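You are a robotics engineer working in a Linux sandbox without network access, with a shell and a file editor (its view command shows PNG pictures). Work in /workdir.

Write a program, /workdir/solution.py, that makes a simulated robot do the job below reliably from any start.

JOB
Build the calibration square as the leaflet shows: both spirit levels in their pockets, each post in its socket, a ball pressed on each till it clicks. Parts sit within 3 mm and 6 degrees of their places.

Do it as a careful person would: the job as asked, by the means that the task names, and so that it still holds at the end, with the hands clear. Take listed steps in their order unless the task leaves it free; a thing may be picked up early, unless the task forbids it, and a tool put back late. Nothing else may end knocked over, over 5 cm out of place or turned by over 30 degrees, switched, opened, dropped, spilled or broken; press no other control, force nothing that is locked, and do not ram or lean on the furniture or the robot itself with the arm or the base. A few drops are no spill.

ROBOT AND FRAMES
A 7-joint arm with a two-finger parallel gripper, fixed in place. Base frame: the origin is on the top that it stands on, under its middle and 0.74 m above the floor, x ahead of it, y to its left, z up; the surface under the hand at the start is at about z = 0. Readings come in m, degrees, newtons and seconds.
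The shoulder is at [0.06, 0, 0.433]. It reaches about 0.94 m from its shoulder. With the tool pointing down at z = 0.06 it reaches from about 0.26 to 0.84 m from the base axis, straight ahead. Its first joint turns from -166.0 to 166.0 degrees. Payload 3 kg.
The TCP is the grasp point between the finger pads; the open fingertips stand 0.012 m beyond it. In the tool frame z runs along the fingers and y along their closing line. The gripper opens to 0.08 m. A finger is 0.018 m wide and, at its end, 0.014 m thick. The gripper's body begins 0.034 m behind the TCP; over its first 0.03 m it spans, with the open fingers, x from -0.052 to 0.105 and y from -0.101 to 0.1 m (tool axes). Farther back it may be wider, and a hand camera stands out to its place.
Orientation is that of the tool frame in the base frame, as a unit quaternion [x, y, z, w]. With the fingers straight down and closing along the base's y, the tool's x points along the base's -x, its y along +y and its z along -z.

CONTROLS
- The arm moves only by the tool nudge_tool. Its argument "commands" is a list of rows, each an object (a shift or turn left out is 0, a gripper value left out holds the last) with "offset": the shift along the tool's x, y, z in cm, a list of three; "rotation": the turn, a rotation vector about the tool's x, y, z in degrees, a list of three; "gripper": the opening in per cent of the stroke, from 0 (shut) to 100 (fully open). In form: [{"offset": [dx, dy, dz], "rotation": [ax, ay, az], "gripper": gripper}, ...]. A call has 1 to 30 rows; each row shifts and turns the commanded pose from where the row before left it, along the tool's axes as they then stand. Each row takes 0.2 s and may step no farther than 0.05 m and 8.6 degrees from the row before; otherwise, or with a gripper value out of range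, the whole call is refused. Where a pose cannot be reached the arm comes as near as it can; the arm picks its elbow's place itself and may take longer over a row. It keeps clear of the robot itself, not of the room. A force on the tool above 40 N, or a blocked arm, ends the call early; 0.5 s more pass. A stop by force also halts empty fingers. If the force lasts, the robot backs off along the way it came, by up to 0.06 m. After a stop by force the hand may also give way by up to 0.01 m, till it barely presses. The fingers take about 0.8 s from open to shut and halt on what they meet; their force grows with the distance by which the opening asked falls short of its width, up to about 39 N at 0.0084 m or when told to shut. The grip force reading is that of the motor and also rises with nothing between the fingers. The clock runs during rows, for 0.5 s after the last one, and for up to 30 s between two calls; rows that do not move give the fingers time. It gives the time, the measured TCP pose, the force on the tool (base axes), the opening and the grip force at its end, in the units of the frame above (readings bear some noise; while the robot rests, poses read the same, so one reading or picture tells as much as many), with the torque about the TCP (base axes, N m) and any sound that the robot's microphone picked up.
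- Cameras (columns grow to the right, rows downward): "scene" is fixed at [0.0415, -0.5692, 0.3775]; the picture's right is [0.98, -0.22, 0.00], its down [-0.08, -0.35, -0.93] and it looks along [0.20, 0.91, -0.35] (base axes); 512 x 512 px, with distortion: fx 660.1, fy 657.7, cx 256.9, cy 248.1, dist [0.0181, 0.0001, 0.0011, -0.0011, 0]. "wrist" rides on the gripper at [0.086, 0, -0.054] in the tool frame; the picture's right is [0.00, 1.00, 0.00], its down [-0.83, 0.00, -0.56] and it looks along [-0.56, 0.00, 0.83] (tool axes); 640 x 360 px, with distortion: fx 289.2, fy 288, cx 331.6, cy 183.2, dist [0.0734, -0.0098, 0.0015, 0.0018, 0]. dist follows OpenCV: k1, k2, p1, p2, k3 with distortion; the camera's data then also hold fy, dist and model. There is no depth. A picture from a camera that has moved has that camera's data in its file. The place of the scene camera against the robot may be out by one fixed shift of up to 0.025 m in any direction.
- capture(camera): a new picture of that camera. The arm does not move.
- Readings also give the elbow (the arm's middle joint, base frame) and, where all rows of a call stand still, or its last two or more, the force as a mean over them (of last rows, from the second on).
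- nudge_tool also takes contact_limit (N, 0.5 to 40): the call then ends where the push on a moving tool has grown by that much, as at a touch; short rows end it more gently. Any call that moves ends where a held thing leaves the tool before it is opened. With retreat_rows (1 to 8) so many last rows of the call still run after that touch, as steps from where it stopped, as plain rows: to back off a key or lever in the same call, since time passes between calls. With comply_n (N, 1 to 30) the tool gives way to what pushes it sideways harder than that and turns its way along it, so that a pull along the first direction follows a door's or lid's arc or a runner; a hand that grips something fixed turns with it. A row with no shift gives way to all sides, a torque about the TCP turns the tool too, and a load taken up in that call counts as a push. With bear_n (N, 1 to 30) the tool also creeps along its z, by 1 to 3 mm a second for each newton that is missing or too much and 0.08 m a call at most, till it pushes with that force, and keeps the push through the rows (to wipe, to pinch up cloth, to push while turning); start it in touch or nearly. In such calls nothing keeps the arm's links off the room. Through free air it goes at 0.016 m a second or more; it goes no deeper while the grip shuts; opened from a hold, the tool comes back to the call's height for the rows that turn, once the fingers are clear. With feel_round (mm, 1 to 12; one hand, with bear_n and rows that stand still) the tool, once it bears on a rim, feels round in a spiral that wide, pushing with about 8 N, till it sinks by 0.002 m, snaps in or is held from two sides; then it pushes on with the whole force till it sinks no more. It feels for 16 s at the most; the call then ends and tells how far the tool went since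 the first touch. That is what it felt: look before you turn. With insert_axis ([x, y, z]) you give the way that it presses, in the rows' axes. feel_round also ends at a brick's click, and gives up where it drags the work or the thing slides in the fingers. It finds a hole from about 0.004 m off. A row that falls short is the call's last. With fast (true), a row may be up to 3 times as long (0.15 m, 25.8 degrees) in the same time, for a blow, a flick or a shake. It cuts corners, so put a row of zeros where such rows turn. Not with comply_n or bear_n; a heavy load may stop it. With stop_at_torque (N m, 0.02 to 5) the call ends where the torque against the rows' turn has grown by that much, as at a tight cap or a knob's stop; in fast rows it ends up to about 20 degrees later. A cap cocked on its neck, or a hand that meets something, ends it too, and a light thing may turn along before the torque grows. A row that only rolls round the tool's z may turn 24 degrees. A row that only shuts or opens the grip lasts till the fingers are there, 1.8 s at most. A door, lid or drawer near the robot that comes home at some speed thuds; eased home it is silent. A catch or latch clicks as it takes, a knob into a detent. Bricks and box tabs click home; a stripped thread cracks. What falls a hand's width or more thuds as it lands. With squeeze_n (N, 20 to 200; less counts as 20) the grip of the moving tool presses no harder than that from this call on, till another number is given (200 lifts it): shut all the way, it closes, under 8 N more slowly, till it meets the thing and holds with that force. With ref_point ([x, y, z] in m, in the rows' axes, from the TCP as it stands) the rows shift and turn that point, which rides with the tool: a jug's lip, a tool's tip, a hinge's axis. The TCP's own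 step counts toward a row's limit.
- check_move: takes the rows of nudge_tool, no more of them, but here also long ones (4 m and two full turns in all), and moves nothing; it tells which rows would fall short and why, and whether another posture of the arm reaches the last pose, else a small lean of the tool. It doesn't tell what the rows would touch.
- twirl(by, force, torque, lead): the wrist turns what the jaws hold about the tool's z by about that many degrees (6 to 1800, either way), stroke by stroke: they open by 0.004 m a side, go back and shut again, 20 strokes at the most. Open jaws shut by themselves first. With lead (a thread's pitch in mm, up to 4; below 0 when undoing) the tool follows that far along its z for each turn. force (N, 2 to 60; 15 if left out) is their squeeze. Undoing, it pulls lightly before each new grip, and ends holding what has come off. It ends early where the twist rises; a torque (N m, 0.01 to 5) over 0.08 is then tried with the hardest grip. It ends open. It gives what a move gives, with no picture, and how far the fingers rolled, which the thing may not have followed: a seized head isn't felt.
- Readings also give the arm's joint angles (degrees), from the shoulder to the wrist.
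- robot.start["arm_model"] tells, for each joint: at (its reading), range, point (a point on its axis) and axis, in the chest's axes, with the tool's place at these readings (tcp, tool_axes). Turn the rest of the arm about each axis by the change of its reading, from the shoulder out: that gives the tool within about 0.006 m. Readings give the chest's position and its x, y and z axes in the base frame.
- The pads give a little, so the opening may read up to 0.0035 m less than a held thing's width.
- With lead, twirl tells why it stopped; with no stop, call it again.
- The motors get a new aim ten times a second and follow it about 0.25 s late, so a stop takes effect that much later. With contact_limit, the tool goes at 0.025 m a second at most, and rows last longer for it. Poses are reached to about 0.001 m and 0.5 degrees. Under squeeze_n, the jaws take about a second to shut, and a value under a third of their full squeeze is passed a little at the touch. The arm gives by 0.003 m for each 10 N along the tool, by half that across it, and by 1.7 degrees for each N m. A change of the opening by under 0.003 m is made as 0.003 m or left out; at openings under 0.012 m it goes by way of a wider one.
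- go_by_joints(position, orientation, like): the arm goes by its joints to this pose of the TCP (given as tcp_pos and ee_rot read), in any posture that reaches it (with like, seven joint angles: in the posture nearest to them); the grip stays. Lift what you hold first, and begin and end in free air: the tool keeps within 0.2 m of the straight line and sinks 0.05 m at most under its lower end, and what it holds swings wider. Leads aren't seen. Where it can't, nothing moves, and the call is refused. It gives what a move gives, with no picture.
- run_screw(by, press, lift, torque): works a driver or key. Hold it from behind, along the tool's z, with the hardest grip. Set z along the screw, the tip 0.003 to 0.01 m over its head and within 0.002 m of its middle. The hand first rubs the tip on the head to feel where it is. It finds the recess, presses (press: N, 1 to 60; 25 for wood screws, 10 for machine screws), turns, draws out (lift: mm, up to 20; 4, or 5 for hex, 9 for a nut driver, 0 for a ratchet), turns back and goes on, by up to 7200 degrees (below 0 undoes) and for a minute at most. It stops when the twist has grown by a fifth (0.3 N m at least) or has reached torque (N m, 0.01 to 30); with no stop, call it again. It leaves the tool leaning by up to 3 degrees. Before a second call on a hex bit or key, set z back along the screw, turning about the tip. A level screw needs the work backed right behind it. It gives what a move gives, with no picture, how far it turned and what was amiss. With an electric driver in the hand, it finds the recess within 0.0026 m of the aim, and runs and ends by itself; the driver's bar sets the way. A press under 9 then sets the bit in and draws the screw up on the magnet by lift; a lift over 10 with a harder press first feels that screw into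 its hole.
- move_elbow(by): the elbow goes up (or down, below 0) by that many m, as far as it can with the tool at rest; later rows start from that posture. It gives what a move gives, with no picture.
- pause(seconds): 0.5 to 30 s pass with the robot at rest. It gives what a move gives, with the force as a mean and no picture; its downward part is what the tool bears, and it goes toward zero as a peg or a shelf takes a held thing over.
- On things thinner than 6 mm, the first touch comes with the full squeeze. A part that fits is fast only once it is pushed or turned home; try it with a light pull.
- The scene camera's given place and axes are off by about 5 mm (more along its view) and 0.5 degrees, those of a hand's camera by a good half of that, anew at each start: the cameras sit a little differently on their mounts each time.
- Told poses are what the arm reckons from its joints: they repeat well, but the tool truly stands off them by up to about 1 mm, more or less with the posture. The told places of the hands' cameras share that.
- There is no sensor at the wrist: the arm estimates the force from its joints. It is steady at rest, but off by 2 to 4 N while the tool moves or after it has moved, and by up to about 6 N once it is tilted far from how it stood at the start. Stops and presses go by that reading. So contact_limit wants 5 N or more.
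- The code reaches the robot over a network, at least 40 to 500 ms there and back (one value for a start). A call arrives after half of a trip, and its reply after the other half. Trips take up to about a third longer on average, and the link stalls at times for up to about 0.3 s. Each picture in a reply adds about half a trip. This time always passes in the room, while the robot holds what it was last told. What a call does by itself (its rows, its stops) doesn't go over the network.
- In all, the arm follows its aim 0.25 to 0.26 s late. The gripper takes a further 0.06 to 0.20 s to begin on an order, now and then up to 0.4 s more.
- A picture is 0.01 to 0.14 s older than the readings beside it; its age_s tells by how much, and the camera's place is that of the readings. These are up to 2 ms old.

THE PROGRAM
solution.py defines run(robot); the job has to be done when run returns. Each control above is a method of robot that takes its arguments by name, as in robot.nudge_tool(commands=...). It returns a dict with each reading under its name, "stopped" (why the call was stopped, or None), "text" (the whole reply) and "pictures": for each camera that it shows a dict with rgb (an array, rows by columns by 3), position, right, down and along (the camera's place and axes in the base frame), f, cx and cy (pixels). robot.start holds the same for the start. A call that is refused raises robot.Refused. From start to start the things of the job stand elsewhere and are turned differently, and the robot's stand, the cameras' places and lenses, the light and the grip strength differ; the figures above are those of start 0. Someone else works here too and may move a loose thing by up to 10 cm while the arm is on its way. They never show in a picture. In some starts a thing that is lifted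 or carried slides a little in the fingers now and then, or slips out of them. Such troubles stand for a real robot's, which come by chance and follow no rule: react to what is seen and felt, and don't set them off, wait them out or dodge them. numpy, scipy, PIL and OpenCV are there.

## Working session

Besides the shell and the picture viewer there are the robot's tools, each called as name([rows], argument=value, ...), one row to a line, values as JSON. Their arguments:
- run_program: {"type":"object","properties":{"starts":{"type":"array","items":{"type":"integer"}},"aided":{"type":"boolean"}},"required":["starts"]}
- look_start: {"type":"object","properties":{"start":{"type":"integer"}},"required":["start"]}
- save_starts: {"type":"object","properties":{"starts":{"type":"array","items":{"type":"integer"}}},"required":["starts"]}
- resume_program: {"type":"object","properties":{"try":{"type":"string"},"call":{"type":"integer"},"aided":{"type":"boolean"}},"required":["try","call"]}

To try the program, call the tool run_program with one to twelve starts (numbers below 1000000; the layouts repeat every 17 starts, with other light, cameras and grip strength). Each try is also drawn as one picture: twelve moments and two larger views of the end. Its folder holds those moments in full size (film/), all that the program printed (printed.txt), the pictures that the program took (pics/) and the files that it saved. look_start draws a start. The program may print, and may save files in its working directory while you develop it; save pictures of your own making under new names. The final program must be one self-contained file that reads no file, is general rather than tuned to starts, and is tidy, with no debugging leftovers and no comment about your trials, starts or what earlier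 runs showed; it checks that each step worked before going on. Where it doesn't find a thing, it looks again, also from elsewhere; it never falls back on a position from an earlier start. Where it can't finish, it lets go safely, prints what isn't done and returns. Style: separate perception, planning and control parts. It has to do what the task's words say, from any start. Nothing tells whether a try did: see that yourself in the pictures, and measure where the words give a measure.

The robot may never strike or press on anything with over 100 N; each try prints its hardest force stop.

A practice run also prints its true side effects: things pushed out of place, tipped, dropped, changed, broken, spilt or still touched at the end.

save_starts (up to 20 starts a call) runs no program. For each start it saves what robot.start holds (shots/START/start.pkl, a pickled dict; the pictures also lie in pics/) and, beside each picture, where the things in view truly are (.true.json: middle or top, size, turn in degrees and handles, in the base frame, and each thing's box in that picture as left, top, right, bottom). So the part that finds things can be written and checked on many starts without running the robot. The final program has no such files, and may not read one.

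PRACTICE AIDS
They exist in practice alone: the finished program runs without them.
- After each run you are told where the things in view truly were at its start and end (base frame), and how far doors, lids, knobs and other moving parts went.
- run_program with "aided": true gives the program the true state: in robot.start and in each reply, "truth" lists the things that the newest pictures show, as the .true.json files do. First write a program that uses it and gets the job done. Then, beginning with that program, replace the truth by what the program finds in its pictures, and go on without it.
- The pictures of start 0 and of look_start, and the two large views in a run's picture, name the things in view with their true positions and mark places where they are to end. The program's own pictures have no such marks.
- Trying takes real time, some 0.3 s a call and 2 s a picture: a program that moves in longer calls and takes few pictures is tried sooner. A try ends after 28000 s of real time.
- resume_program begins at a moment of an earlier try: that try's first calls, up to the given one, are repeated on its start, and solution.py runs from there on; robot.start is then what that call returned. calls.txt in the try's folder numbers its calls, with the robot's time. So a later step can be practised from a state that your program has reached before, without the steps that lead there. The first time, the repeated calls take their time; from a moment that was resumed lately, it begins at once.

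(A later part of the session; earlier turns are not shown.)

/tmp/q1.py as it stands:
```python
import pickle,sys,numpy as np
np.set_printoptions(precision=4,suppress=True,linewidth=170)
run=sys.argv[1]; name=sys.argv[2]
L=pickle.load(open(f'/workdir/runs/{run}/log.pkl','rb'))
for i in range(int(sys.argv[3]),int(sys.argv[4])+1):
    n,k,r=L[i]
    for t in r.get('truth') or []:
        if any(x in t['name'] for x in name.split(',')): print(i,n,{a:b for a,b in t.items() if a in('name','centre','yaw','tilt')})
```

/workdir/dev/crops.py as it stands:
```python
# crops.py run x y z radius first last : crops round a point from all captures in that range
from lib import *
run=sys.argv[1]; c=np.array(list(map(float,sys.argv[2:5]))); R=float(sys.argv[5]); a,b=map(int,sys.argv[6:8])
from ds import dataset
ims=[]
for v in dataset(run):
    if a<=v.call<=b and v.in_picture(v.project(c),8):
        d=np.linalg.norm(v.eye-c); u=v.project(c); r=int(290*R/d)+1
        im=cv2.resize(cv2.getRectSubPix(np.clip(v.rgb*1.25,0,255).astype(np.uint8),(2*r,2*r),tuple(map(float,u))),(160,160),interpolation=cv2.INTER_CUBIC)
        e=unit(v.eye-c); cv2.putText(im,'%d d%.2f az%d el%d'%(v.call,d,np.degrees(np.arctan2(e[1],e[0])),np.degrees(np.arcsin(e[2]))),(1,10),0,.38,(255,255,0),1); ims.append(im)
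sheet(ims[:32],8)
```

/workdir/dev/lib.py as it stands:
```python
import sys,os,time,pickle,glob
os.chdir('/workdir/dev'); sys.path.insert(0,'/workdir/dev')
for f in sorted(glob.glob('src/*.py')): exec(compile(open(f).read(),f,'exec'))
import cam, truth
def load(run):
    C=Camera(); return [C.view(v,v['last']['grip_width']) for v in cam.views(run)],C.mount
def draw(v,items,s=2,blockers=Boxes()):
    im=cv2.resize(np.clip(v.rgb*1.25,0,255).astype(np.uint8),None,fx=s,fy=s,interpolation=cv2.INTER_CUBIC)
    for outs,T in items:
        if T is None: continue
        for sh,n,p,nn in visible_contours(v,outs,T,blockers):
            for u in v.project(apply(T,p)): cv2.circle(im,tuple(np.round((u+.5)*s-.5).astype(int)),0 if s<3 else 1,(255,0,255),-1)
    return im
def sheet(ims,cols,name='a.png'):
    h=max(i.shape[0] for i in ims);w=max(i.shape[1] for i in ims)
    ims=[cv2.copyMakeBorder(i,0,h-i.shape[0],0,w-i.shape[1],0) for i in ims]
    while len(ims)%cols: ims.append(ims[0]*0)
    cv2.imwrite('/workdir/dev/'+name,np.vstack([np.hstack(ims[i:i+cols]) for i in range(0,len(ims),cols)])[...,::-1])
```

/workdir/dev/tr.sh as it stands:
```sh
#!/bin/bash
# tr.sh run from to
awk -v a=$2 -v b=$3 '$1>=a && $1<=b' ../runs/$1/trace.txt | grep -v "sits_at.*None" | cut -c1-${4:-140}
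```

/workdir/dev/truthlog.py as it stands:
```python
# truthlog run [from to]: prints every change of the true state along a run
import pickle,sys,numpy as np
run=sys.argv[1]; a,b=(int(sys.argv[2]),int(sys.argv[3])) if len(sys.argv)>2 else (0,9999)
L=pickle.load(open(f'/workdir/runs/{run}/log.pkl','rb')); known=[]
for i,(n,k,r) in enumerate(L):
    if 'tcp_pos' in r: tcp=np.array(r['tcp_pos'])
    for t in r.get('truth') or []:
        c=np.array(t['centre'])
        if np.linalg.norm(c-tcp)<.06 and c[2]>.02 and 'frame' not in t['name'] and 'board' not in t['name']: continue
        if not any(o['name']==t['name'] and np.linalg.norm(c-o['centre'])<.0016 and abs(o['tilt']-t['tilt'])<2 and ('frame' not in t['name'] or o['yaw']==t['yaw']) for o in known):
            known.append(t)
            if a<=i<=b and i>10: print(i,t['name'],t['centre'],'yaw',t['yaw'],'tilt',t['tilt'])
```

run_program(starts=[0,2,5,15,35,37,38,40], aided=true)

```text
start 0: the program ran to its end; ended at 671 s after 365 calls; force stops 0; side effects: none; picture: runs/020_start0/film.png
truly, at the start (base frame, m): calibration frame middle [0.214, 0.32, 0.016], turned -150.0 degrees; spirit level middle [0.228, 0.13, 0.008], turned 123.0 degrees; red post middle [0.282, 0.583, 0.032], turned -110.0 degrees; yellow post middle [0.316, 0.677, 0.052], turned -110.0 degrees; green post middle [0.265, 0.536, 0.042], turned -110.0 degrees; blue post middle [0.299, 0.63, 0.062], turned -110.0 degrees; marker ball middle [0.344, -0.079, 0.01], turned 83.0 degrees; marker ball middle [0.27, -0.127, 0.01], turned -97.0 degrees; marker ball middle [0.207, -0.027, 0.01], turned -175.0 degrees; marker ball middle [0.374, 0.046, 0.01], turned 158.0 degrees; post board middle [0.291, 0.606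, 0.01], turned -110.0 degrees
truly, at the end (base frame, m): calibration frame middle [0.214, 0.32, 0.016], turned -150.0 degrees; spirit level middle [0.31, 0.374, 0.026], turned -60.0 degrees; spirit level middle [0.138, 0.355, 0.026], turned -150.0 degrees; red post middle [0.276, 0.433, 0.044], turned 103.0 degrees; yellow post middle [0.193, 0.386, 0.064], turned -111.0 degrees; green post middle [0.085, 0.324, 0.054], turned 88.0 degrees; blue post middle [0.343, 0.317, 0.074], turned -123.0 degrees; marker ball middle [0.085, 0.324, 0.092], turned -142.0 degrees; marker ball middle [0.193, 0.386, 0.112], turned -37.0 degrees; marker ball middle [0.343, 0.317, 0.132], turned -41.0 degrees; marker ball middle [0.276, 0.433, 0.072], turned 39.0 degrees; post board middle [0.291, 0.606, 0.01], turned -110.0 degrees
At the level in the short arm: the arm cannot go down here.
At the level in the short arm: the arm cannot go down here.
At the ball on the blue post: there is no free route.
real 671 s cpu 57 s calls 366

start 2: the program ran to its end; ended at 814 s after 518 calls; force stops 0; side effects: none; picture: runs/020_start2/film.png
truly, at the start (base frame, m): calibration frame middle [0.357, 0.214, 0.016], turned -83.0 degrees; spirit level middle [0.519, 0.185, 0.008], turned 40.0 degrees; spirit level middle [0.672, 0.163, 0.008], turned 91.0 degrees; red post middle [0.136, 0.415, 0.032], turned -35.0 degrees; yellow post middle [0.054, 0.472, 0.052], turned -35.0 degrees; green post middle [0.177, 0.387, 0.042], turned -35.0 degrees; blue post middle [0.095, 0.444, 0.062], turned -35.0 degrees; marker ball middle [0.756, 0.175, 0.01], turned -37.0 degrees; marker ball middle [0.628, 0.118, 0.01], turned 165.0 degrees; marker ball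 middle [0.54, 0.117, 0.01], turned -43.0 degrees; marker ball middle [0.553, 0.379, 0.01], turned 141.0 degrees; post board middle [0.115, 0.43, 0.01], turned -35.0 degrees
truly, at the end (base frame, m): calibration frame middle [0.357, 0.214, 0.016], turned -83.0 degrees; spirit level middle [0.296, 0.158, 0.026], turned 97.0 degrees; spirit level middle [0.344, 0.323, 0.026], turned 7.0 degrees; red post middle [0.277, 0.315, 0.044], turned 3.0 degrees; yellow post middle [0.288, 0.221, 0.064], turned -103.0 degrees; green post middle [0.303, 0.096, 0.054], turned -73.0 degrees; blue post middle [0.411, 0.332, 0.074], turned 89.0 degrees; marker ball middle [0.277, 0.315, 0.072], turned -135.0 degrees; marker ball middle [0.303, 0.096, 0.092], turned 157.0 degrees; marker ball middle [0.288, 0.221, 0.112], turned -51.0 degrees; marker ball middle [0.411, 0.332, 0.132], turned 58.0 degrees; post board middle [0.115, 0.43, 0.01], turned -35.0 degrees; leaflet middle [0.501, 0.524, 0.133], turned -4.0 degrees
At the level in the long arm: the spirit level slipped out of the fingers.
At the level in the long arm: the spirit level is no longer where it was.
At the level in the short arm: the arm stopped on its way: the held thing left the tool; the commanded pose is now the measured one.
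Backing off: the spirit level slipped out of the fingers.
At the level in the short arm: the spirit level is turned otherwise than it seemed.
At the level in the short arm: the arm stopped on its way: the held thing left the tool; the commanded pose is now the measured one.
Backing off: the spirit level slipped out of the fingers.
real 824 s cpu 138 s calls 519

start 5: the program ran to its end; ended at 1198 s after 665 calls; force stops 0; side effects: none; picture: runs/020_start5/film.png
truly, at the start (base frame, m): calibration frame middle [0.532, -0.18, 0.016], turned 98.0 degrees; spirit level middle [0.233, -0.23, 0.008], turned 38.0 degrees; spirit level middle [0.242, -0.117, 0.008], turned -135.0 degrees; red post middle [0.774, -0.187, 0.032], turned -155.0 degrees; yellow post middle [0.865, -0.145, 0.052], turned -155.0 degrees; green post middle [0.729, -0.208, 0.042], turned -155.0 degrees; blue post middle [0.82, -0.166, 0.062], turned -155.0 degrees; marker ball middle [0.103, -0.27, 0.01], turned 119.0 degrees; marker ball middle [0.183, -0.237, 0.01], turned -121.0 degrees; marker ball middle [0.363, -0.375, 0.009], turned -140.0 degrees; marker ball middle [0.133, -0.371, 0.01], turned -12.0 degrees; leaflet middle [0.52, -0.486, 0.133], turned 179.0 degrees; ball board middle [0.283, -0.324, 0.009], turned -175.0 degrees
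truly, at the end (base frame, m): calibration frame middle [0.532, -0.18, 0.016], turned 98.0 degrees; spirit level middle [0.592, -0.123, 0.026], turned 98.0 degrees; spirit level middle [0.547, -0.289, 0.026], turned -173.0 degrees; red post middle [0.614, -0.28, 0.044], turned 0.0 degrees; yellow post middle [0.601, -0.186, 0.064], turned 0.0 degrees; green post middle [0.452, -0.094, 0.006], turned 75.0 degrees; blue post middle [0.48, -0.299, 0.074], turned 2.0 degrees; marker ball middle [0.601, -0.186, 0.112], turned -158.0 degrees; marker ball middle [0.48, -0.299, 0.132], turned -53.0 degrees; marker ball middle [0.363, -0.375, 0.009], turned -140.0 degrees; marker ball middle [0.614, -0.28, 0.072], turned 24.0 degrees; post board middle [0.797, -0.177, 0.01], turned -155.0 degrees
At the level in the short arm: the spirit level is no longer where it was.
At the green post: the arm stopped on its way: the held thing left the tool; the commanded pose is now the measured one.
Backing off: the green post slipped out of the fingers.
At the green post: the hand met something on its way down.
At the green post: the hand met something on its way down.
Not done: the green post.
Not done: the ball on the green post.
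real 1048 s cpu 118 s calls 666

start 15: the program ran to its end; ended at 525 s after 312 calls; force stops 0; side effects: none; picture: runs/020_start15/film.png
truly, at the start (base frame, m): calibration frame middle [0.199, -0.317, 0.016], turned -74.0 degrees; spirit level middle [0.105, -0.763, 0.008], turned -136.0 degrees; spirit level middle [0.063, -0.583, 0.008], turned 38.0 degrees; red post middle [0.302, -0.072, 0.032], turned -59.0 degrees; yellow post middle [0.251, 0.014, 0.052], turned -59.0 degrees; green post middle [0.328, -0.114, 0.042], turned -59.0 degrees; blue post middle [0.276, -0.029, 0.062], turned -59.0 degrees; marker ball middle [0.227, -0.521, 0.01], turned -130.0 degrees; marker ball middle [0.276, -0.778, 0.01], turned 34.0 degrees; marker ball middle [0.36, -0.484, 0.01], turned -83.0 degrees; marker ball middle [0.216, -0.647, 0.01], turned 83.0 degrees; ball board middle [0.3, -0.61, 0.009], turned -90.0 degrees; leaflet middle [0.52, -0.285, 0.133], turned -100.0 degrees
truly, at the end (base frame, m): calibration frame middle [0.199, -0.317, 0.016], turned -74.0 degrees; spirit level middle [0.169, -0.211, 0.026], turned -165.0 degrees; spirit level middle [0.147, -0.382, 0.026], turned 106.0 degrees; red post middle [0.104, -0.23, 0.044], turned -104.0 degrees; yellow post middle [0.13, -0.321, 0.064], turned 167.0 degrees; green post middle [0.164, -0.441, 0.054], turned -133.0 degrees; blue post middle [0.233, -0.193, 0.074], turned -105.0 degrees; marker ball middle [0.104, -0.23, 0.072], turned -115.0 degrees; marker ball middle [0.233, -0.193, 0.132], turned -131.0 degrees; marker ball middle [0.13, -0.321, 0.112], turned -41.0 degrees; marker ball middle [0.164, -0.441, 0.092], turned -42.0 degrees
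real 539 s cpu 55 s calls 313

start 35: the program ran to its end; ended at 1668 s after 900 calls; force stops 0; side effects: none; picture: runs/020_start35/film.png
truly, at the start (base frame, m): calibration frame middle [0.414, 0.106, 0.016], turned -104.0 degrees; spirit level middle [0.377, 0.28, 0.008], turned -3.0 degrees; spirit level middle [0.617, 0.376, 0.008], turned -102.0 degrees; red post middle [0.314, 0.332, 0.032], turned 2.0 degrees; yellow post middle [0.214, 0.329, 0.052], turned 2.0 degrees; green post middle [0.364, 0.334, 0.042], turned 2.0 degrees; blue post middle [0.264, 0.331, 0.062], turned 2.0 degrees; marker ball middle [0.766, 0.309, 0.022], turned -54.0 degrees; marker ball middle [0.799, 0.18, 0.01], turned 27.0 degrees; marker ball middle [0.542, 0.325, 0.01], turned 81.0 degrees; marker ball middle [0.618, 0.134, 0.01], turned -172.0 degrees; post board middle [0.289, 0.332, 0.01], turned 2.0 degrees; leaflet middle [0.413, 0.532, 0.133], turned 3.0 degrees; ball board middle [0.679, 0.313, 0.009], turned 2.0 degrees
truly, at the end (base frame, m): calibration frame middle [0.414, 0.106, 0.016], turned -104.0 degrees; spirit level middle [0.44, 0.212, 0.026], turned -14.0 degrees; spirit level middle [0.337, 0.076, 0.026], turned -104.0 degrees; red post middle [0.374, 0.229, 0.044], turned 4.0 degrees; yellow post middle [0.352, 0.137, 0.064], turned -157.0 degrees; green post middle [0.322, 0.015, 0.054], turned 110.0 degrees; blue post middle [0.505, 0.197, 0.074], turned 152.0 degrees; marker ball middle [0.48, 0.302, 0.01], turned -123.0 degrees; marker ball middle [0.374, 0.229, 0.072], turned -152.0 degrees; marker ball middle [0.352, 0.137, 0.112], turned 38.0 degrees; marker ball middle [0.322, 0.015, 0.092], turned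 159.0 degrees; ball board middle [0.679, 0.313, 0.009], turned 2.0 degrees; leaflet middle [0.413, 0.532, 0.133], turned 3.0 degrees; post board middle [0.289, 0.331, 0.01], turned 2.0 degrees
At the yellow post: the yellow post slipped out of the fingers.
At the yellow post: the arm stopped on its way: the held thing left the tool; the commanded pose is now the measured one.
Backing off: the yellow post slipped out of the fingers.
At the yellow post: the yellow post slipped out of the fingers.
At the yellow post: the yellow post slipped out of the fingers.
At the yellow post: the yellow post slipped out of the fingers.
At the green post: the arm stopped on its way: the held thing left the tool; the commanded pose is now the measured one.
Backing off: the green post slipped out of the fingers.
At the green post: things lie otherwise than planned.
At the green post: the ball is no longer where it was.
At the green post: the green post slipped out of the fingers.
At the green post: the green post did not go in.
At the ball on the red post: the red post is no longer where it was.
At the ball on the blue post: the arm stopped on its way: the held thing left the tool; the commanded pose is now the measured one.
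Backing off: the ball slipped out of the fingers.
ld()
    ~~~~~~~~~~^^
  File "solution.py", line 2018, in build
    self.work_at(place)
    ~~~~~~~~~~~~^^^^^^^
  File "solution.py", line 1997, in work_at
    self.search([self.arm.tool[:3, 3]], [])
    ~~~~~~~~~~~^^^^^^^^^^^^^^^^^^^^^^^^^^^^
  File "solution.py", line 1964, in search
    arm.grip(STROKE)
    ~~~~~~~~^^^^^^^^
  File "solution.py", line 1744, in grip
    self._send("nudge_tool", commands=[{"gripper": 100 * min(opening / STROKE, 1)}])
    ~~~~~~~~~~^^^^^^^^^^^^^^^^^^^^^^^^^^^^^^^^^^^^^^^^^^^^^^^^^^^^^^^^^^^^^^^^^^^^^^
  File "solution.py", line 1688, in _send
    self.reply = getattr(self.robot, control)(**arguments)
                 ~~~~~~~~~~~~~~~~~~~~~~~~~~~~^^^^^^^^^^^^^
  File "solution.py", line 2067, in call
    if len(s.log)>MAXCALLS: raise RuntimeError('too many calls')
                            ^^^^^^^^^^^^^^^^^^^^^^^^^^^^^^^^^^^^
RuntimeError: too many calls

real 1469 s cpu 208 s calls 901

start 37: the program ran to its end; ended at 523 s after 317 calls; force stops 0; side effects: none; picture: runs/020_start37/film.png
truly, at the start (base frame, m): calibration frame middle [0.102, -0.267, 0.016], turned -163.0 degrees; spirit level middle [0.062, -0.704, 0.008], turned -143.0 degrees; spirit level middle [0.159, -0.63, 0.008], turned -110.0 degrees; red post middle [0.287, -0.028, 0.032], turned -122.0 degrees; yellow post middle [0.34, 0.057, 0.052], turned -122.0 degrees; green post middle [0.261, -0.07, 0.042], turned -122.0 degrees; blue post middle [0.314, 0.015, 0.062], turned -122.0 degrees; marker ball middle [0.322, -0.268, 0.01], turned 86.0 degrees; marker ball middle [0.245, -0.645, 0.01], turned -118.0 degrees; marker ball middle [0.251, -0.719, 0.01], turned -177.0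 degrees; marker ball middle [0.375, -0.359, 0.01], turned -33.0 degrees; leaflet middle [0.53, -0.289, 0.133], turned -88.0 degrees
truly, at the end (base frame, m): calibration frame middle [0.102, -0.267, 0.016], turned -163.0 degrees; spirit level middle [0.207, -0.235, 0.026], turned -73.0 degrees; spirit level middle [0.036, -0.217, 0.026], turned 17.0 degrees; red post middle [0.187, -0.17, 0.044], turned -105.0 degrees; yellow post middle [0.096, -0.198, 0.064], turned 120.0 degrees; green post middle [-0.023, -0.235, 0.054], turned 153.0 degrees; blue post middle [0.227, -0.299, 0.074], turned -180.0 degrees; marker ball middle [0.187, -0.17, 0.072], turned 73.0 degrees; marker ball middle [0.096, -0.198, 0.112], turned -40.0 degrees; marker ball middle [-0.023, -0.235, 0.092], turned -69.0 degrees; marker ball middle [0.227, -0.299, 0.132], turned -91.0 degrees; leaflet middle [0.53, -0.289, 0.133], turned -88.0 degrees; post board middle [0.301, -0.006, 0.01], turned -121.0 degrees; ball board middle [0.3, -0.61, 0.009], turned -90.0 degrees
At the red post: there is nowhere to put the part.
At the red post: there is nowhere to put the part.
At the red post: there is nowhere to put the part.
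At the red post: there is nowhere to put the part.
real 571 s cpu 68 s calls 318

start 38: the program ran to its end; ended at 1100 s after 610 calls; force stops 0; side effects: none; picture: runs/020_start38/film.png
truly, at the start (base frame, m): calibration frame middle [0.49, 0.286, 0.016], turned -105.0 degrees; spirit level middle [0.04, 0.327, 0.008], turned -44.0 degrees; spirit level middle [0.148, 0.306, 0.008], turned -172.0 degrees; red post middle [0.784, 0.273, 0.032], turned 148.0 degrees; yellow post middle [0.869, 0.22, 0.052], turned 148.0 degrees; green post middle [0.742, 0.299, 0.042], turned 148.0 degrees; blue post middle [0.827, 0.247, 0.062], turned 148.0 degrees; marker ball middle [0.297, 0.331, 0.01], turned 164.0 degrees; marker ball middle [0.283, 0.28, 0.01], turned 74.0 degrees; marker ball middle [0.117, 0.267, 0.01], turned 34.0 degrees; marker ball middle [0.271, 0.209, 0.01], turned -23.0 degrees; leaflet middle [0.59, -0.053, 0.133], turned 168.0 degrees; ball board middle [0.19, 0.15, 0.009], turned 180.0 degrees
truly, at the end (base frame, m): calibration frame middle [0.49, 0.286, 0.016], turned -105.0 degrees; spirit level middle [0.413, 0.258, 0.026], turned -105.0 degrees; spirit level middle [0.52, 0.392, 0.026], turned -15.0 degrees; red post middle [0.454, 0.41, 0.044], turned 13.0 degrees; yellow post middle [0.429, 0.319, 0.064], turned -4.0 degrees; green post middle [0.396, 0.198, 0.054], turned 162.0 degrees; blue post middle [0.585, 0.374, 0.074], turned -18.0 degrees; marker ball middle [0.585, 0.374, 0.132], turned -50.0 degrees; marker ball middle [0.396, 0.198, 0.092], turned -63.0 degrees; marker ball middle [0.429, 0.319, 0.112], turned -72.0 degrees; marker ball middle [0.454, 0.41, 0.072], turned 18.0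 degrees; leaflet middle [0.59, -0.053, 0.133], turned 168.0 degrees; post board middle [0.806, 0.26, 0.01], turned 148.0 degrees
At the ball on the red post: the ball slipped out of the fingers.
At the ball on the green post: the ball is turned otherwise than it seemed.
At the ball on the blue post: the ball is turned otherwise than it seemed.
At the ball on the blue post: the ball did not go in.
At the ball on the blue post: the ball did not go in.
At the ball on the blue post: the ball is turned otherwise than it seemed.
At the ball on the blue post: the ball slipped out of the fingers.
At the ball on the blue post: the ball is turned otherwise than it seemed.
real 1123 s cpu 201 s calls 611

start 40: the program ran to its end; ended at 523 s after 309 calls; force stops 0; side effects: none; picture: runs/020_start40/film.png
truly, at the start (base frame, m): calibration frame middle [0.501, 0.084, 0.016], turned -133.0 degrees; spirit level middle [0.163, -0.189, 0.008], turned 147.0 degrees; spirit level middle [0.291, 0.004, 0.008], turned -91.0 degrees; red post middle [0.675, 0.308, 0.032], turned -159.0 degrees; yellow post middle [0.768, 0.344, 0.052], turned -159.0 degrees; green post middle [0.628, 0.29, 0.042], turned -159.0 degrees; blue post middle [0.722, 0.326, 0.062], turned -159.0 degrees; marker ball middle [0.242, -0.231, 0.01], turned 24.0 degrees; marker ball middle [0.201, -0.149, 0.01], turned 49.0 degrees; marker ball middle [0.29, 0.05, 0.01], turned -61.0 degrees; marker ball middle [0.388, -0.098, 0.022], turned -158.0 degrees
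truly, at the end (base frame, m): calibration frame middle [0.501, 0.084, 0.016], turned -133.0 degrees; spirit level middle [0.572, 0.168, 0.028], turned 137.0 degrees; spirit level middle [0.419, 0.095, 0.026], turned 47.0 degrees; red post middle [0.527, 0.21, 0.044], turned 67.0 degrees; yellow post middle [0.462, 0.141, 0.064], turned 23.0 degrees; green post middle [0.377, 0.05, 0.054], turned 12.0 degrees; blue post middle [0.626, 0.118, 0.074], turned 128.0 degrees; marker ball middle [0.527, 0.21, 0.072], turned 176.0 degrees; marker ball middle [0.626, 0.118, 0.132], turned 170.0 degrees; marker ball middle [0.377, 0.05, 0.092], turned -42.0 degrees; marker ball middle [0.462, 0.141, 0.112], turned -52.0 degrees; leaflet middle [0.668, -0.059, 0.133], turned -138.0 degrees; ball board middle [0.341, -0.134, 0.009], turned -128.0 degrees; post board middle [0.699, 0.316, 0.01], turned -159.0 degrees
At the level in the long arm: the spirit level is no longer where it was.
real 533 s cpu 52 s calls 310
```

```bash
cd /workdir/dev; python truthlog.py 020_start40 | head -8; grep "plan_pick\|done\|_insert\|SETBACK" ../runs/020_start40/trace.txt | head -14 | cut -c1-150
```

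```text
11 post board [0.698, 0.317, 0.01] yaw -159.0 tilt 0
12 leaflet [0.668, -0.059, 0.133] yaw -138.0 tilt 0
15 ball board [0.341, -0.134, 0.009] yaw -128.0 tilt 0
33 spirit level [0.142, -0.114, 0.008] yaw 147.0 tilt 0
69 spirit level [0.419, 0.095, 0.026] yaw 47.0 tilt 0
80 spirit level [0.135, -0.118, 0.008] yaw 174.0 tilt 0
93 spirit level [0.572, 0.168, 0.028] yaw 136.0 tilt 9
115 red post [0.527, 0.21, 0.044] yaw 67.0 tilt 0
  25 plan_pick spirit level c1.1 at [ 0.163 -0.188  0.02 ] yaw 147 tilt 20 open 23 rise 20 -> None 
  34 take SETBACK the spirit level is no longer where it was
  45 plan_pick spirit level c1.5 at [0.291 0.006 0.02 ] yaw 89 tilt 15 open 23 rise 31 -> None 
  58 take done width 14.0 
  67 _insert off [ 0.6 -1.3  2.8] F [0.2 1.  0. ] 
  70 put done spirit level c1.5 at [0.42  0.096 0.039] yaw -133 tilt 14 open 22 rise 14 -> the level in the long arm 
  70 plan_pick spirit level c9.2 at [ 0.153 -0.12   0.021] yaw 172 tilt 36 open 35 rise 31 -> None 
  82 take done width 14.0 
  91 _insert off [ 0.4 -0.6  0.2] F [ 1.3 -0.1 -1.3] 
  94 put done spirit level c0.5 at [0.582 0.16  0.052] yaw 136 tilt 21 open 22 rise 21 -> the level in the short arm 
  94 plan_pick red post c1.7 at [0.675 0.309 0.045] yaw -13 tilt 8 open 20 rise 8 -> None 
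 105 take done width 11.0 
 113 _insert off [ 0.9 -0.3  0.4] F [ 0.  -0.9 -0.2] 
 116 put done red post c0.1 at [0.528 0.211 0.057] yaw -146 tilt 7 open 19 rise 7 -> the red post 
```

```bash
cd /workdir/dev; ./tr.sh 020_start40 70 94; python calls.py 020_start40 77 94 | cut -c1-160;  python /tmp/q1.py 020_start40 level 78 94 | grep -v "0.419\|check"; OMP_NUM_THREADS=1 python crops.py 020_start40 .577 .164 .028 .04 84 330
```

```text
  70 put done spirit level c1.5 at [0.42  0.096 0.039] yaw -133 tilt 14 open 22 rise 14 -> the level in the long arm 
  70 plan_pick spirit level c9.2 at [ 0.153 -0.12   0.021] yaw 172 tilt 36 open 35 rise 31 -> None 
  75 track spirit level n1 sup 0.74 seen 0.61 d [ 0.1  0.6 -0.1] turn [ 0.  0. -0.] 
  77 track spirit level n2 sup 0.47 seen 0.39 d [ 0.   0.  -0.1] turn [ 0.  0. -0.] 
  79 track spirit level n3 sup 0.47 seen 0.21 d [ 0.   0.  -0.1] turn [ 0.  0. -0.] 
  82 fit_hold sup 0.73 seen 0.65 d [-4.5 -0.4  8.3] turn [-0.1 14.6 -0.1] 
  82 take done width 14.0 
  85 fit_hold sup 0.83 seen 0.65 d [0.4 0.2 0. ] turn [ 0.3  0.2 -0.4] 
  86 track frame n1 sup 0.89 seen 0.72 d [ 0.5 -0.1  0.7] turn [0.  0.  0.1] 
  88 fit_hold sup 0.88 seen 0.65 d [ 0.1  0.  -0.1] turn [-0.2  0.3  0. ] 
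  88 track frame n2 sup 0.85 seen 0.66 d [0.1 0.1 0.3] turn [ 0.  0. -0.] 
  90 fit_hold sup 0.87 seen 0.64 d [ 0.1 -0.  -0.2] turn [ 0.1  0.1 -0.1] 
  90 track frame n3 sup 0.87 seen 0.62 d [ 0.1 -0.1  0.2] turn [ 0.  0. -0.] 
  91 _insert off [ 0.4 -0.6  0.2] F [ 1.3 -0.1 -1.3] 
  94 put done spirit level c0.5 at [0.582 0.16  0.052] yaw 136 tilt 21 open 22 rise 21 -> the level in the short arm 
  94 plan_pick red post c1.7 at [0.675 0.309 0.045] yaw -13 tilt 8 open 20 rise 8 -> None 
77 capture tool [ 161.91 -130.49   52.75]
78 nudge_tool 3 rows sum [ -8.77  11.43 -31.89] lim 10.0 grip None tcp [ 153.  -120.1   21.1] F [1.1, 0.5, -0.5] w 0.0352 t 151.2  
79 capture tool [ 152.78 -119.4    20.94]
80 nudge_tool 1 rows sum [0. 0. 0.] lim None grip 0.0 tcp [ 153.  -120.1   21.2] F [1.5, 0.3, -0.2] w 0.014 t 152.8  
81 nudge_tool 15 rows sum [ 35.14 -44.17 102.23] lim None grip None tcp [ 188.7 -163.8  122.6] F [2.0, 0.3, -1.6] w 0.014 t 156.5  
82 capture tool [ 188.42 -162.92  122.16]
83 go_by_joints  tcp [ 431.4 -116.6  124.8] F [1.3, -0.3, -2.1] w 0.014 t 159.3  
84 go_by_joints  tcp [611.3 132.6 166.3] F [1.6, 0.1, -1.7] w 0.014 t 160.9  
85 capture tool [610.74 133.26 165.86]
86 check_move every row is in reach
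87 nudge_tool 6 rows sum [-20.55  19.03 -75.61] lim 10.0 grip None tcp [590.5 152.   91.3] F [0.3, -1.4, -1.8] w 0.014 t 166.3  
88 capture tool [590.21 152.96  90.92]
89 nudge_tool 2 rows sum [ -7.5    6.52 -26.01] lim 10.0 grip None tcp [583.4 158.1  65.9] F [-0.1, -0.6, -2.5] w 0.014 t 168.7  
90 capture tool [583.34 159.05  65.53]
91 nudge_tool 9 rows sum [ -0.82   0.45 -12.52] lim 6.0 grip None tcp [583.  158.9  53.2] F [1.3, -0.1, -1.3] w 0.014 t 171.8  
92 nudge_tool 1 rows sum [0. 0. 0.] lim None grip 27.499999999999996 tcp [583.  158.9  53.3] F [1.3, 0.0, -1.2] w 0.0221 t 173.4  
93 nudge_tool 16 rows sum [ 30.11 -27.69 114.15] lim None grip None tcp [613.  130.9 168.4] F [1.0, -1.0, -2.9] w 0.0221 t 177.3  
94 capture tool [612.66 131.65 167.88]

78 nudge_tool {'name': 'spirit level', 'centre': [0.142, -0.114, 0.008], 'yaw': 147.0, 'tilt': 0}
79 capture {'name': 'spirit level', 'centre': [0.142, -0.114, 0.008], 'yaw': 147.0, 'tilt': 0}
80 nudge_tool {'name': 'spirit level', 'centre': [0.135, -0.118, 0.008], 'yaw': 174.0, 'tilt': 0}
81 nudge_tool {'name': 'spirit level', 'centre': [0.17, -0.162, 0.109], 'yaw': 174.0, 'tilt': 0}
82 capture {'name': 'spirit level', 'centre': [0.17, -0.162, 0.109], 'yaw': 174.0, 'tilt': 0}
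83 go_by_joints {'name': 'spirit level', 'centre': [0.417, -0.113, 0.108], 'yaw': 158.0, 'tilt': 16}
84 go_by_joints {'name': 'spirit level', 'centre': [0.6, 0.142, 0.148], 'yaw': 138.0, 'tilt': 14}
85 capture {'name': 'spirit level', 'centre': [0.6, 0.142, 0.148], 'yaw': 138.0, 'tilt': 14}
87 nudge_tool {'name': 'spirit level', 'centre': [0.58, 0.162, 0.073], 'yaw': 138.0, 'tilt': 15}
88 capture {'name': 'spirit level', 'centre': [0.58, 0.162, 0.073], 'yaw': 138.0, 'tilt': 15}
89 nudge_tool {'name': 'spirit level', 'centre': [0.573, 0.168, 0.048], 'yaw': 137.0, 'tilt': 15}
90 capture {'name': 'spirit level', 'centre': [0.573, 0.168, 0.048], 'yaw': 138.0, 'tilt': 15}
91 nudge_tool {'name': 'spirit level', 'centre': [0.572, 0.168, 0.035], 'yaw': 138.0, 'tilt': 15}
92 nudge_tool {'name': 'spirit level', 'centre': [0.572, 0.168, 0.028], 'yaw': 136.0, 'tilt': 9}
93 nudge_tool {'name': 'spirit level', 'centre': [0.572, 0.168, 0.028], 'yaw': 136.0, 'tilt': 9}
94 capture {'name': 'spirit level', 'centre': [0.572, 0.168, 0.028], 'yaw': 136.0, 'tilt': 9}
```

View /workdir/dev/a.png

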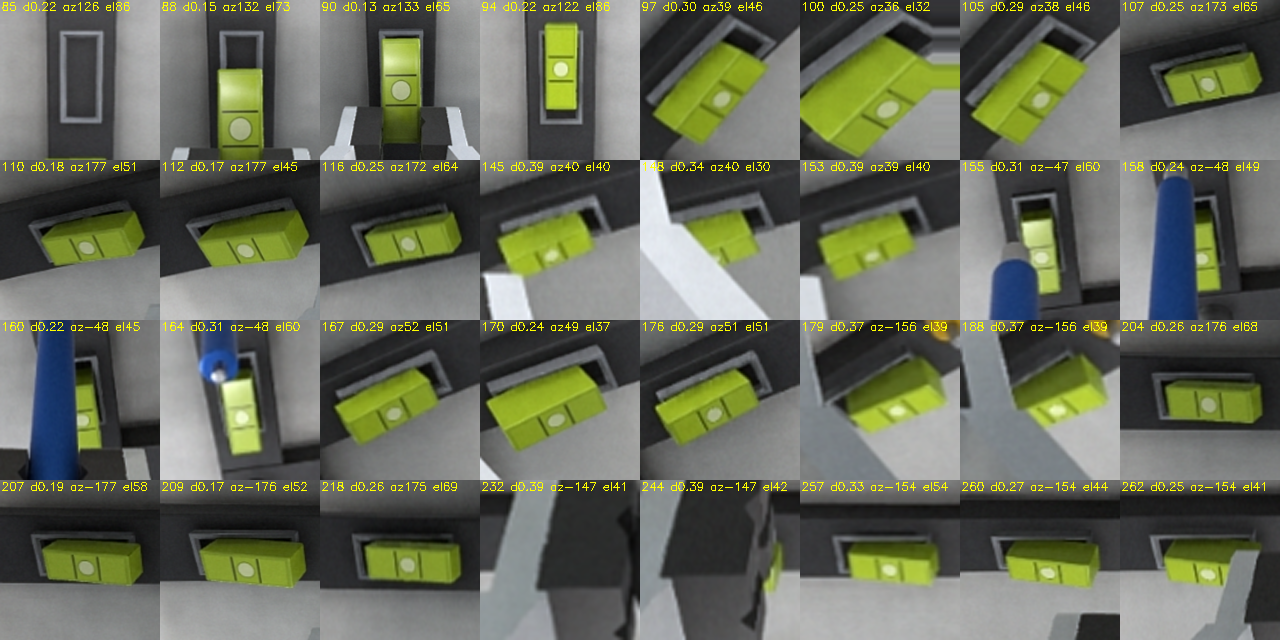

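```bash
cd /workdir/dev; grep "plan_pick\|put done\|SETBACK" ../runs/020_start5/trace.txt | sed -n '12,50p' | cut -c1-130; python truthlog.py 020_start5 | grep green; echo; grep "plan_pick\|put done\|SETBACK" ../runs/020_start37/trace.txt | sed -n '4,10p' | cut -c1-130; ./tr.sh 020_start37 86 112 | head -20
```

```text
 161 put done blue post c0.1 at [ 0.481 -0.298  0.109] yaw 148 tilt 8 open 19 rise 8 -> the blue post 
 161 plan_pick green post c0.0 at [ 0.729 -0.208  0.057] yaw -22 tilt 0 open 20 rise 0 -> None 
 173 put SETBACK the arm stopped on its way: the held thing left the tool; the commanded pose is now the measured one
 181 plan_pick green post c0.5 at [ 0.809 -0.099  0.013] yaw 75 tilt 0 open 20 rise 0 -> None 
 206 put done green post c9.3 at [ 0.463 -0.162  0.014] yaw 150 tilt 0 open 19 rise 0 -> a free spot on the table 
 214 plan_pick green post c0.0 at [ 0.462 -0.161  0.015] yaw 149 tilt 0 open 20 rise 0 -> None 
 235 put done green post c8.6 at [ 0.383 -0.182  0.02 ] yaw 150 tilt 8 open 19 rise 8 -> a free spot on the table 
 243 plan_pick green post c0.0 at [ 0.382 -0.181  0.015] yaw -30 tilt 0 open 20 rise 0 -> None 
 265 put done green post c9.2 at [ 0.461 -0.161  0.015] yaw -30 tilt 0 open 19 rise 0 -> a free spot on the table 
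 273 plan_pick green post c0.0 at [ 0.461 -0.161  0.014] yaw 150 tilt 0 open 20 rise 0 -> None 
 294 put done green post c8.6 at [ 0.383 -0.183  0.02 ] yaw 150 tilt 8 open 19 rise 8 -> a free spot on the table 
 302 plan_pick green post c0.0 at [ 0.382 -0.183  0.015] yaw -30 tilt 0 open 20 rise 0 -> None 
 310 take SETBACK the hand met something on its way down
 320 plan_pick green post c0.0 at [ 0.382 -0.182  0.014] yaw 149 tilt 0 open 20 rise 0 -> None 
 341 put done green post c9.3 at [ 0.463 -0.162  0.015] yaw 150 tilt 0 open 19 rise 0 -> a free spot on the table 
 349 plan_pick green post c0.0 at [ 0.463 -0.16   0.015] yaw 150 tilt 0 open 20 rise 0 -> None 
 370 put done green post c8.7 at [ 0.383 -0.182  0.02 ] yaw 150 tilt 8 open 19 rise 8 -> a free spot on the table 
 378 plan_pick green post c0.0 at [ 0.381 -0.182  0.014] yaw 149 tilt 0 open 20 rise 0 -> None 
 385 take SETBACK the hand met something on its way down
 395 plan_pick green post c0.6 at [ 0.374 -0.178  0.017] yaw 150 tilt 20 open 20 rise 20 -> None 
 417 put done green post c9.1 at [ 0.376 -0.178  0.022] yaw 150 tilt 25 open 19 rise 25 -> a free spot on the table 
 425 plan_pick green post c0.5 at [ 0.382 -0.182  0.017] yaw 150 tilt 25 open 20 rise 25 -> None 
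 447 put done green post c9.7 at [ 0.44 -0.09  0.02] yaw 165 tilt 30 open 19 rise 30 -> a free spot on the table 
 456 plan_pick green post c0.0 at [ 0.438 -0.09   0.015] yaw 165 tilt 0 open 20 rise 0 -> None 
 478 put done green post c8.6 at [ 0.443 -0.218  0.02 ] yaw -30 tilt 8 open 19 rise 8 -> a free spot on the table 
 486 plan_pick green post c0.6 at [ 0.444 -0.218  0.014] yaw -29 tilt 8 open 20 rise 8 -> None 
 507 put done green post c9.3 at [ 0.445 -0.219  0.016] yaw -30 tilt 8 open 19 rise 8 -> a free spot on the table 
 515 plan_pick green post c0.2 at [ 0.447 -0.215  0.014] yaw -30 tilt 0 open 20 rise 0 -> None 
 536 put done green post c8.6 at [ 0.444 -0.217  0.019] yaw -30 tilt 8 open 19 rise 8 -> a free spot on the table 
 544 plan_pick green post c0.5 at [ 0.445 -0.219  0.014] yaw -31 tilt 8 open 20 rise 8 -> None 
 565 put done green post c8.7 at [ 0.441 -0.091  0.02 ] yaw 165 tilt 15 open 19 rise 15 -> a free spot on the table 
 573 plan_pick ball c0.0 at [ 0.13  -0.371  0.014] yaw -120 tilt 0 open 27 rise 0 -> None 
 601 put done ball c0.0 at [ 0.613 -0.279  0.075] yaw -82 tilt 0 open 26 rise 0 -> the ball on the red post 
 601 plan_pick ball c0.2 at [ 0.1   -0.268  0.015] yaw 105 tilt 8 open 27 rise 8 -> None 
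 629 put done ball c0.1 at [ 0.602 -0.186  0.116] yaw -172 tilt 8 open 26 rise 8 -> the ball on the yellow post 
 629 plan_pick ball c0.2 at [ 0.181 -0.236  0.016] yaw 120 tilt 15 open 27 rise 15 -> None 
 657 put done ball c0.3 at [ 0.481 -0.298  0.136] yaw -172 tilt 15 open 26 rise 15 -> the ball on the blue post 
173 green post [0.655, -0.076, 0.008] yaw -9.0 tilt 86
174 green post [0.802, -0.112, 0.006] yaw -14.0 tilt 90
175 green post [0.805, -0.113, 0.006] yaw -14.0 tilt 90
202 green post [0.474, -0.168, 0.015] yaw 61.0 tilt 89
204 green post [0.475, -0.169, 0.007] yaw 59.0 tilt 91
231 green post [0.394, -0.189, 0.017] yaw 72.0 tilt 82
233 green post [0.395, -0.189, 0.009] yaw 72.0 tilt 82
234 green post [0.394, -0.189, 0.006] yaw 60.0 tilt 90
263 green post [0.474, -0.169, 0.008] yaw 63.0 tilt 88
340 green post [0.476, -0.168, 0.006] yaw 60.0 tilt 90
366 green post [0.394, -0.189, 0.016] yaw 75.0 tilt 80
413 green post [0.394, -0.19, 0.018] yaw 63.0 tilt 88
415 green post [0.394, -0.189, 0.011] yaw 63.0 tilt 89
443 green post [0.452, -0.095, 0.015] yaw 83.0 tilt 85
445 green post [0.453, -0.093, 0.008] yaw 82.0 tilt 86
446 green post [0.451, -0.093, 0.006] yaw 75.0 tilt 90
474 green post [0.432, -0.212, 0.018] yaw -109.0 tilt 83
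476 green post [0.432, -0.212, 0.011] yaw -110.0 tilt 83
477 green post [0.433, -0.212, 0.006] yaw -119.0 tilt 90
503 green post [0.433, -0.212, 0.015] yaw -117.0 tilt 87
505 green post [0.433, -0.212, 0.007] yaw -117.0 tilt 87
506 green post [0.435, -0.21, 0.006] yaw -120.0 tilt 90
532 green post [0.433, -0.211, 0.017] yaw -118.0 tilt 81
534 green post [0.433, -0.211, 0.01] yaw -119.0 tilt 81
561 green post [0.452, -0.095, 0.016] yaw 77.0 tilt 78
563 green post [0.452, -0.095, 0.01] yaw 77.0 tilt 79

  79 put done spirit level c1.5 at [ 0.206 -0.235  0.039] yaw 107 tilt 8 open 22 rise 8 -> the level in the short arm 
  79 plan_pick red post c5.4 at [ 0.287 -0.028  0.051] yaw 132 tilt 47 open 20 rise 47 -> None 
 131 put done red post c1.9 at [ 0.185 -0.17   0.067] yaw 149 tilt 47 open 19 rise 47 -> the red post 
 131 plan_pick yellow post c0.6 at [0.34  0.057 0.076] yaw -141 tilt 25 open 20 rise 25 -> None 
 158 put done yellow post c0.9 at [ 0.096 -0.198  0.088] yaw 100 tilt 24 open 19 rise 24 -> the yellow post 
 158 plan_pick blue post c0.5 at [0.313 0.015 0.097] yaw 177 tilt 15 open 20 rise 15 -> None 
 182 put done blue post c0.2 at [ 0.226 -0.299  0.108] yaw 119 tilt 15 open 19 rise 15 -> the blue post 
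  87 track red post n3 sup 0.84 seen 1.00 d [ 0.1 -0.3 -0.1] turn [-0.8 -0.1 -0. ] 
  91 fit_hold sup 0.89 seen 0.57 d [0.1 0.8 0.2] turn [ 0.6 -0.4 -0. ] 
  91 take done width 10.9 
  95 fit_hold sup 0.81 seen 0.58 d [-0.1 -0.  -0. ] turn [-0.  -0.2  0. ] 
  97 fit_hold sup 0.89 seen 0.57 d [ 0.  -0.1  0.1] turn [ 0.3  0.  -0. ] 
  99 fit_hold sup 0.83 seen 0.57 d [ 0.  -0.1  0.1] turn [ 0.1 -0.  -0. ] 
  99 update_world 4 views missing [] 
 102 fit_hold sup 0.81 seen 0.58 d [-0.  0.  0.] turn [ 0.1  0.1 -0. ] 
 104 fit_hold sup 0.89 seen 0.56 d [-0.1  0.1 -0.1] turn [-0.3  0.4 -0. ] 
 106 fit_hold sup 0.74 seen 0.55 d [-0.1 -0.  -0.1] turn [-0.3 -0.1  0. ] 
 106 update_world 4 views missing [] 
 109 fit_hold sup 0.89 seen 0.60 d [0.1 0.2 0.2] turn [-0.1 -0.2  0. ] 
 111 fit_hold sup 0.86 seen 0.60 d [-0.1 -0.1 -0. ] turn [ 0.2 -0.2  0. ] 
```

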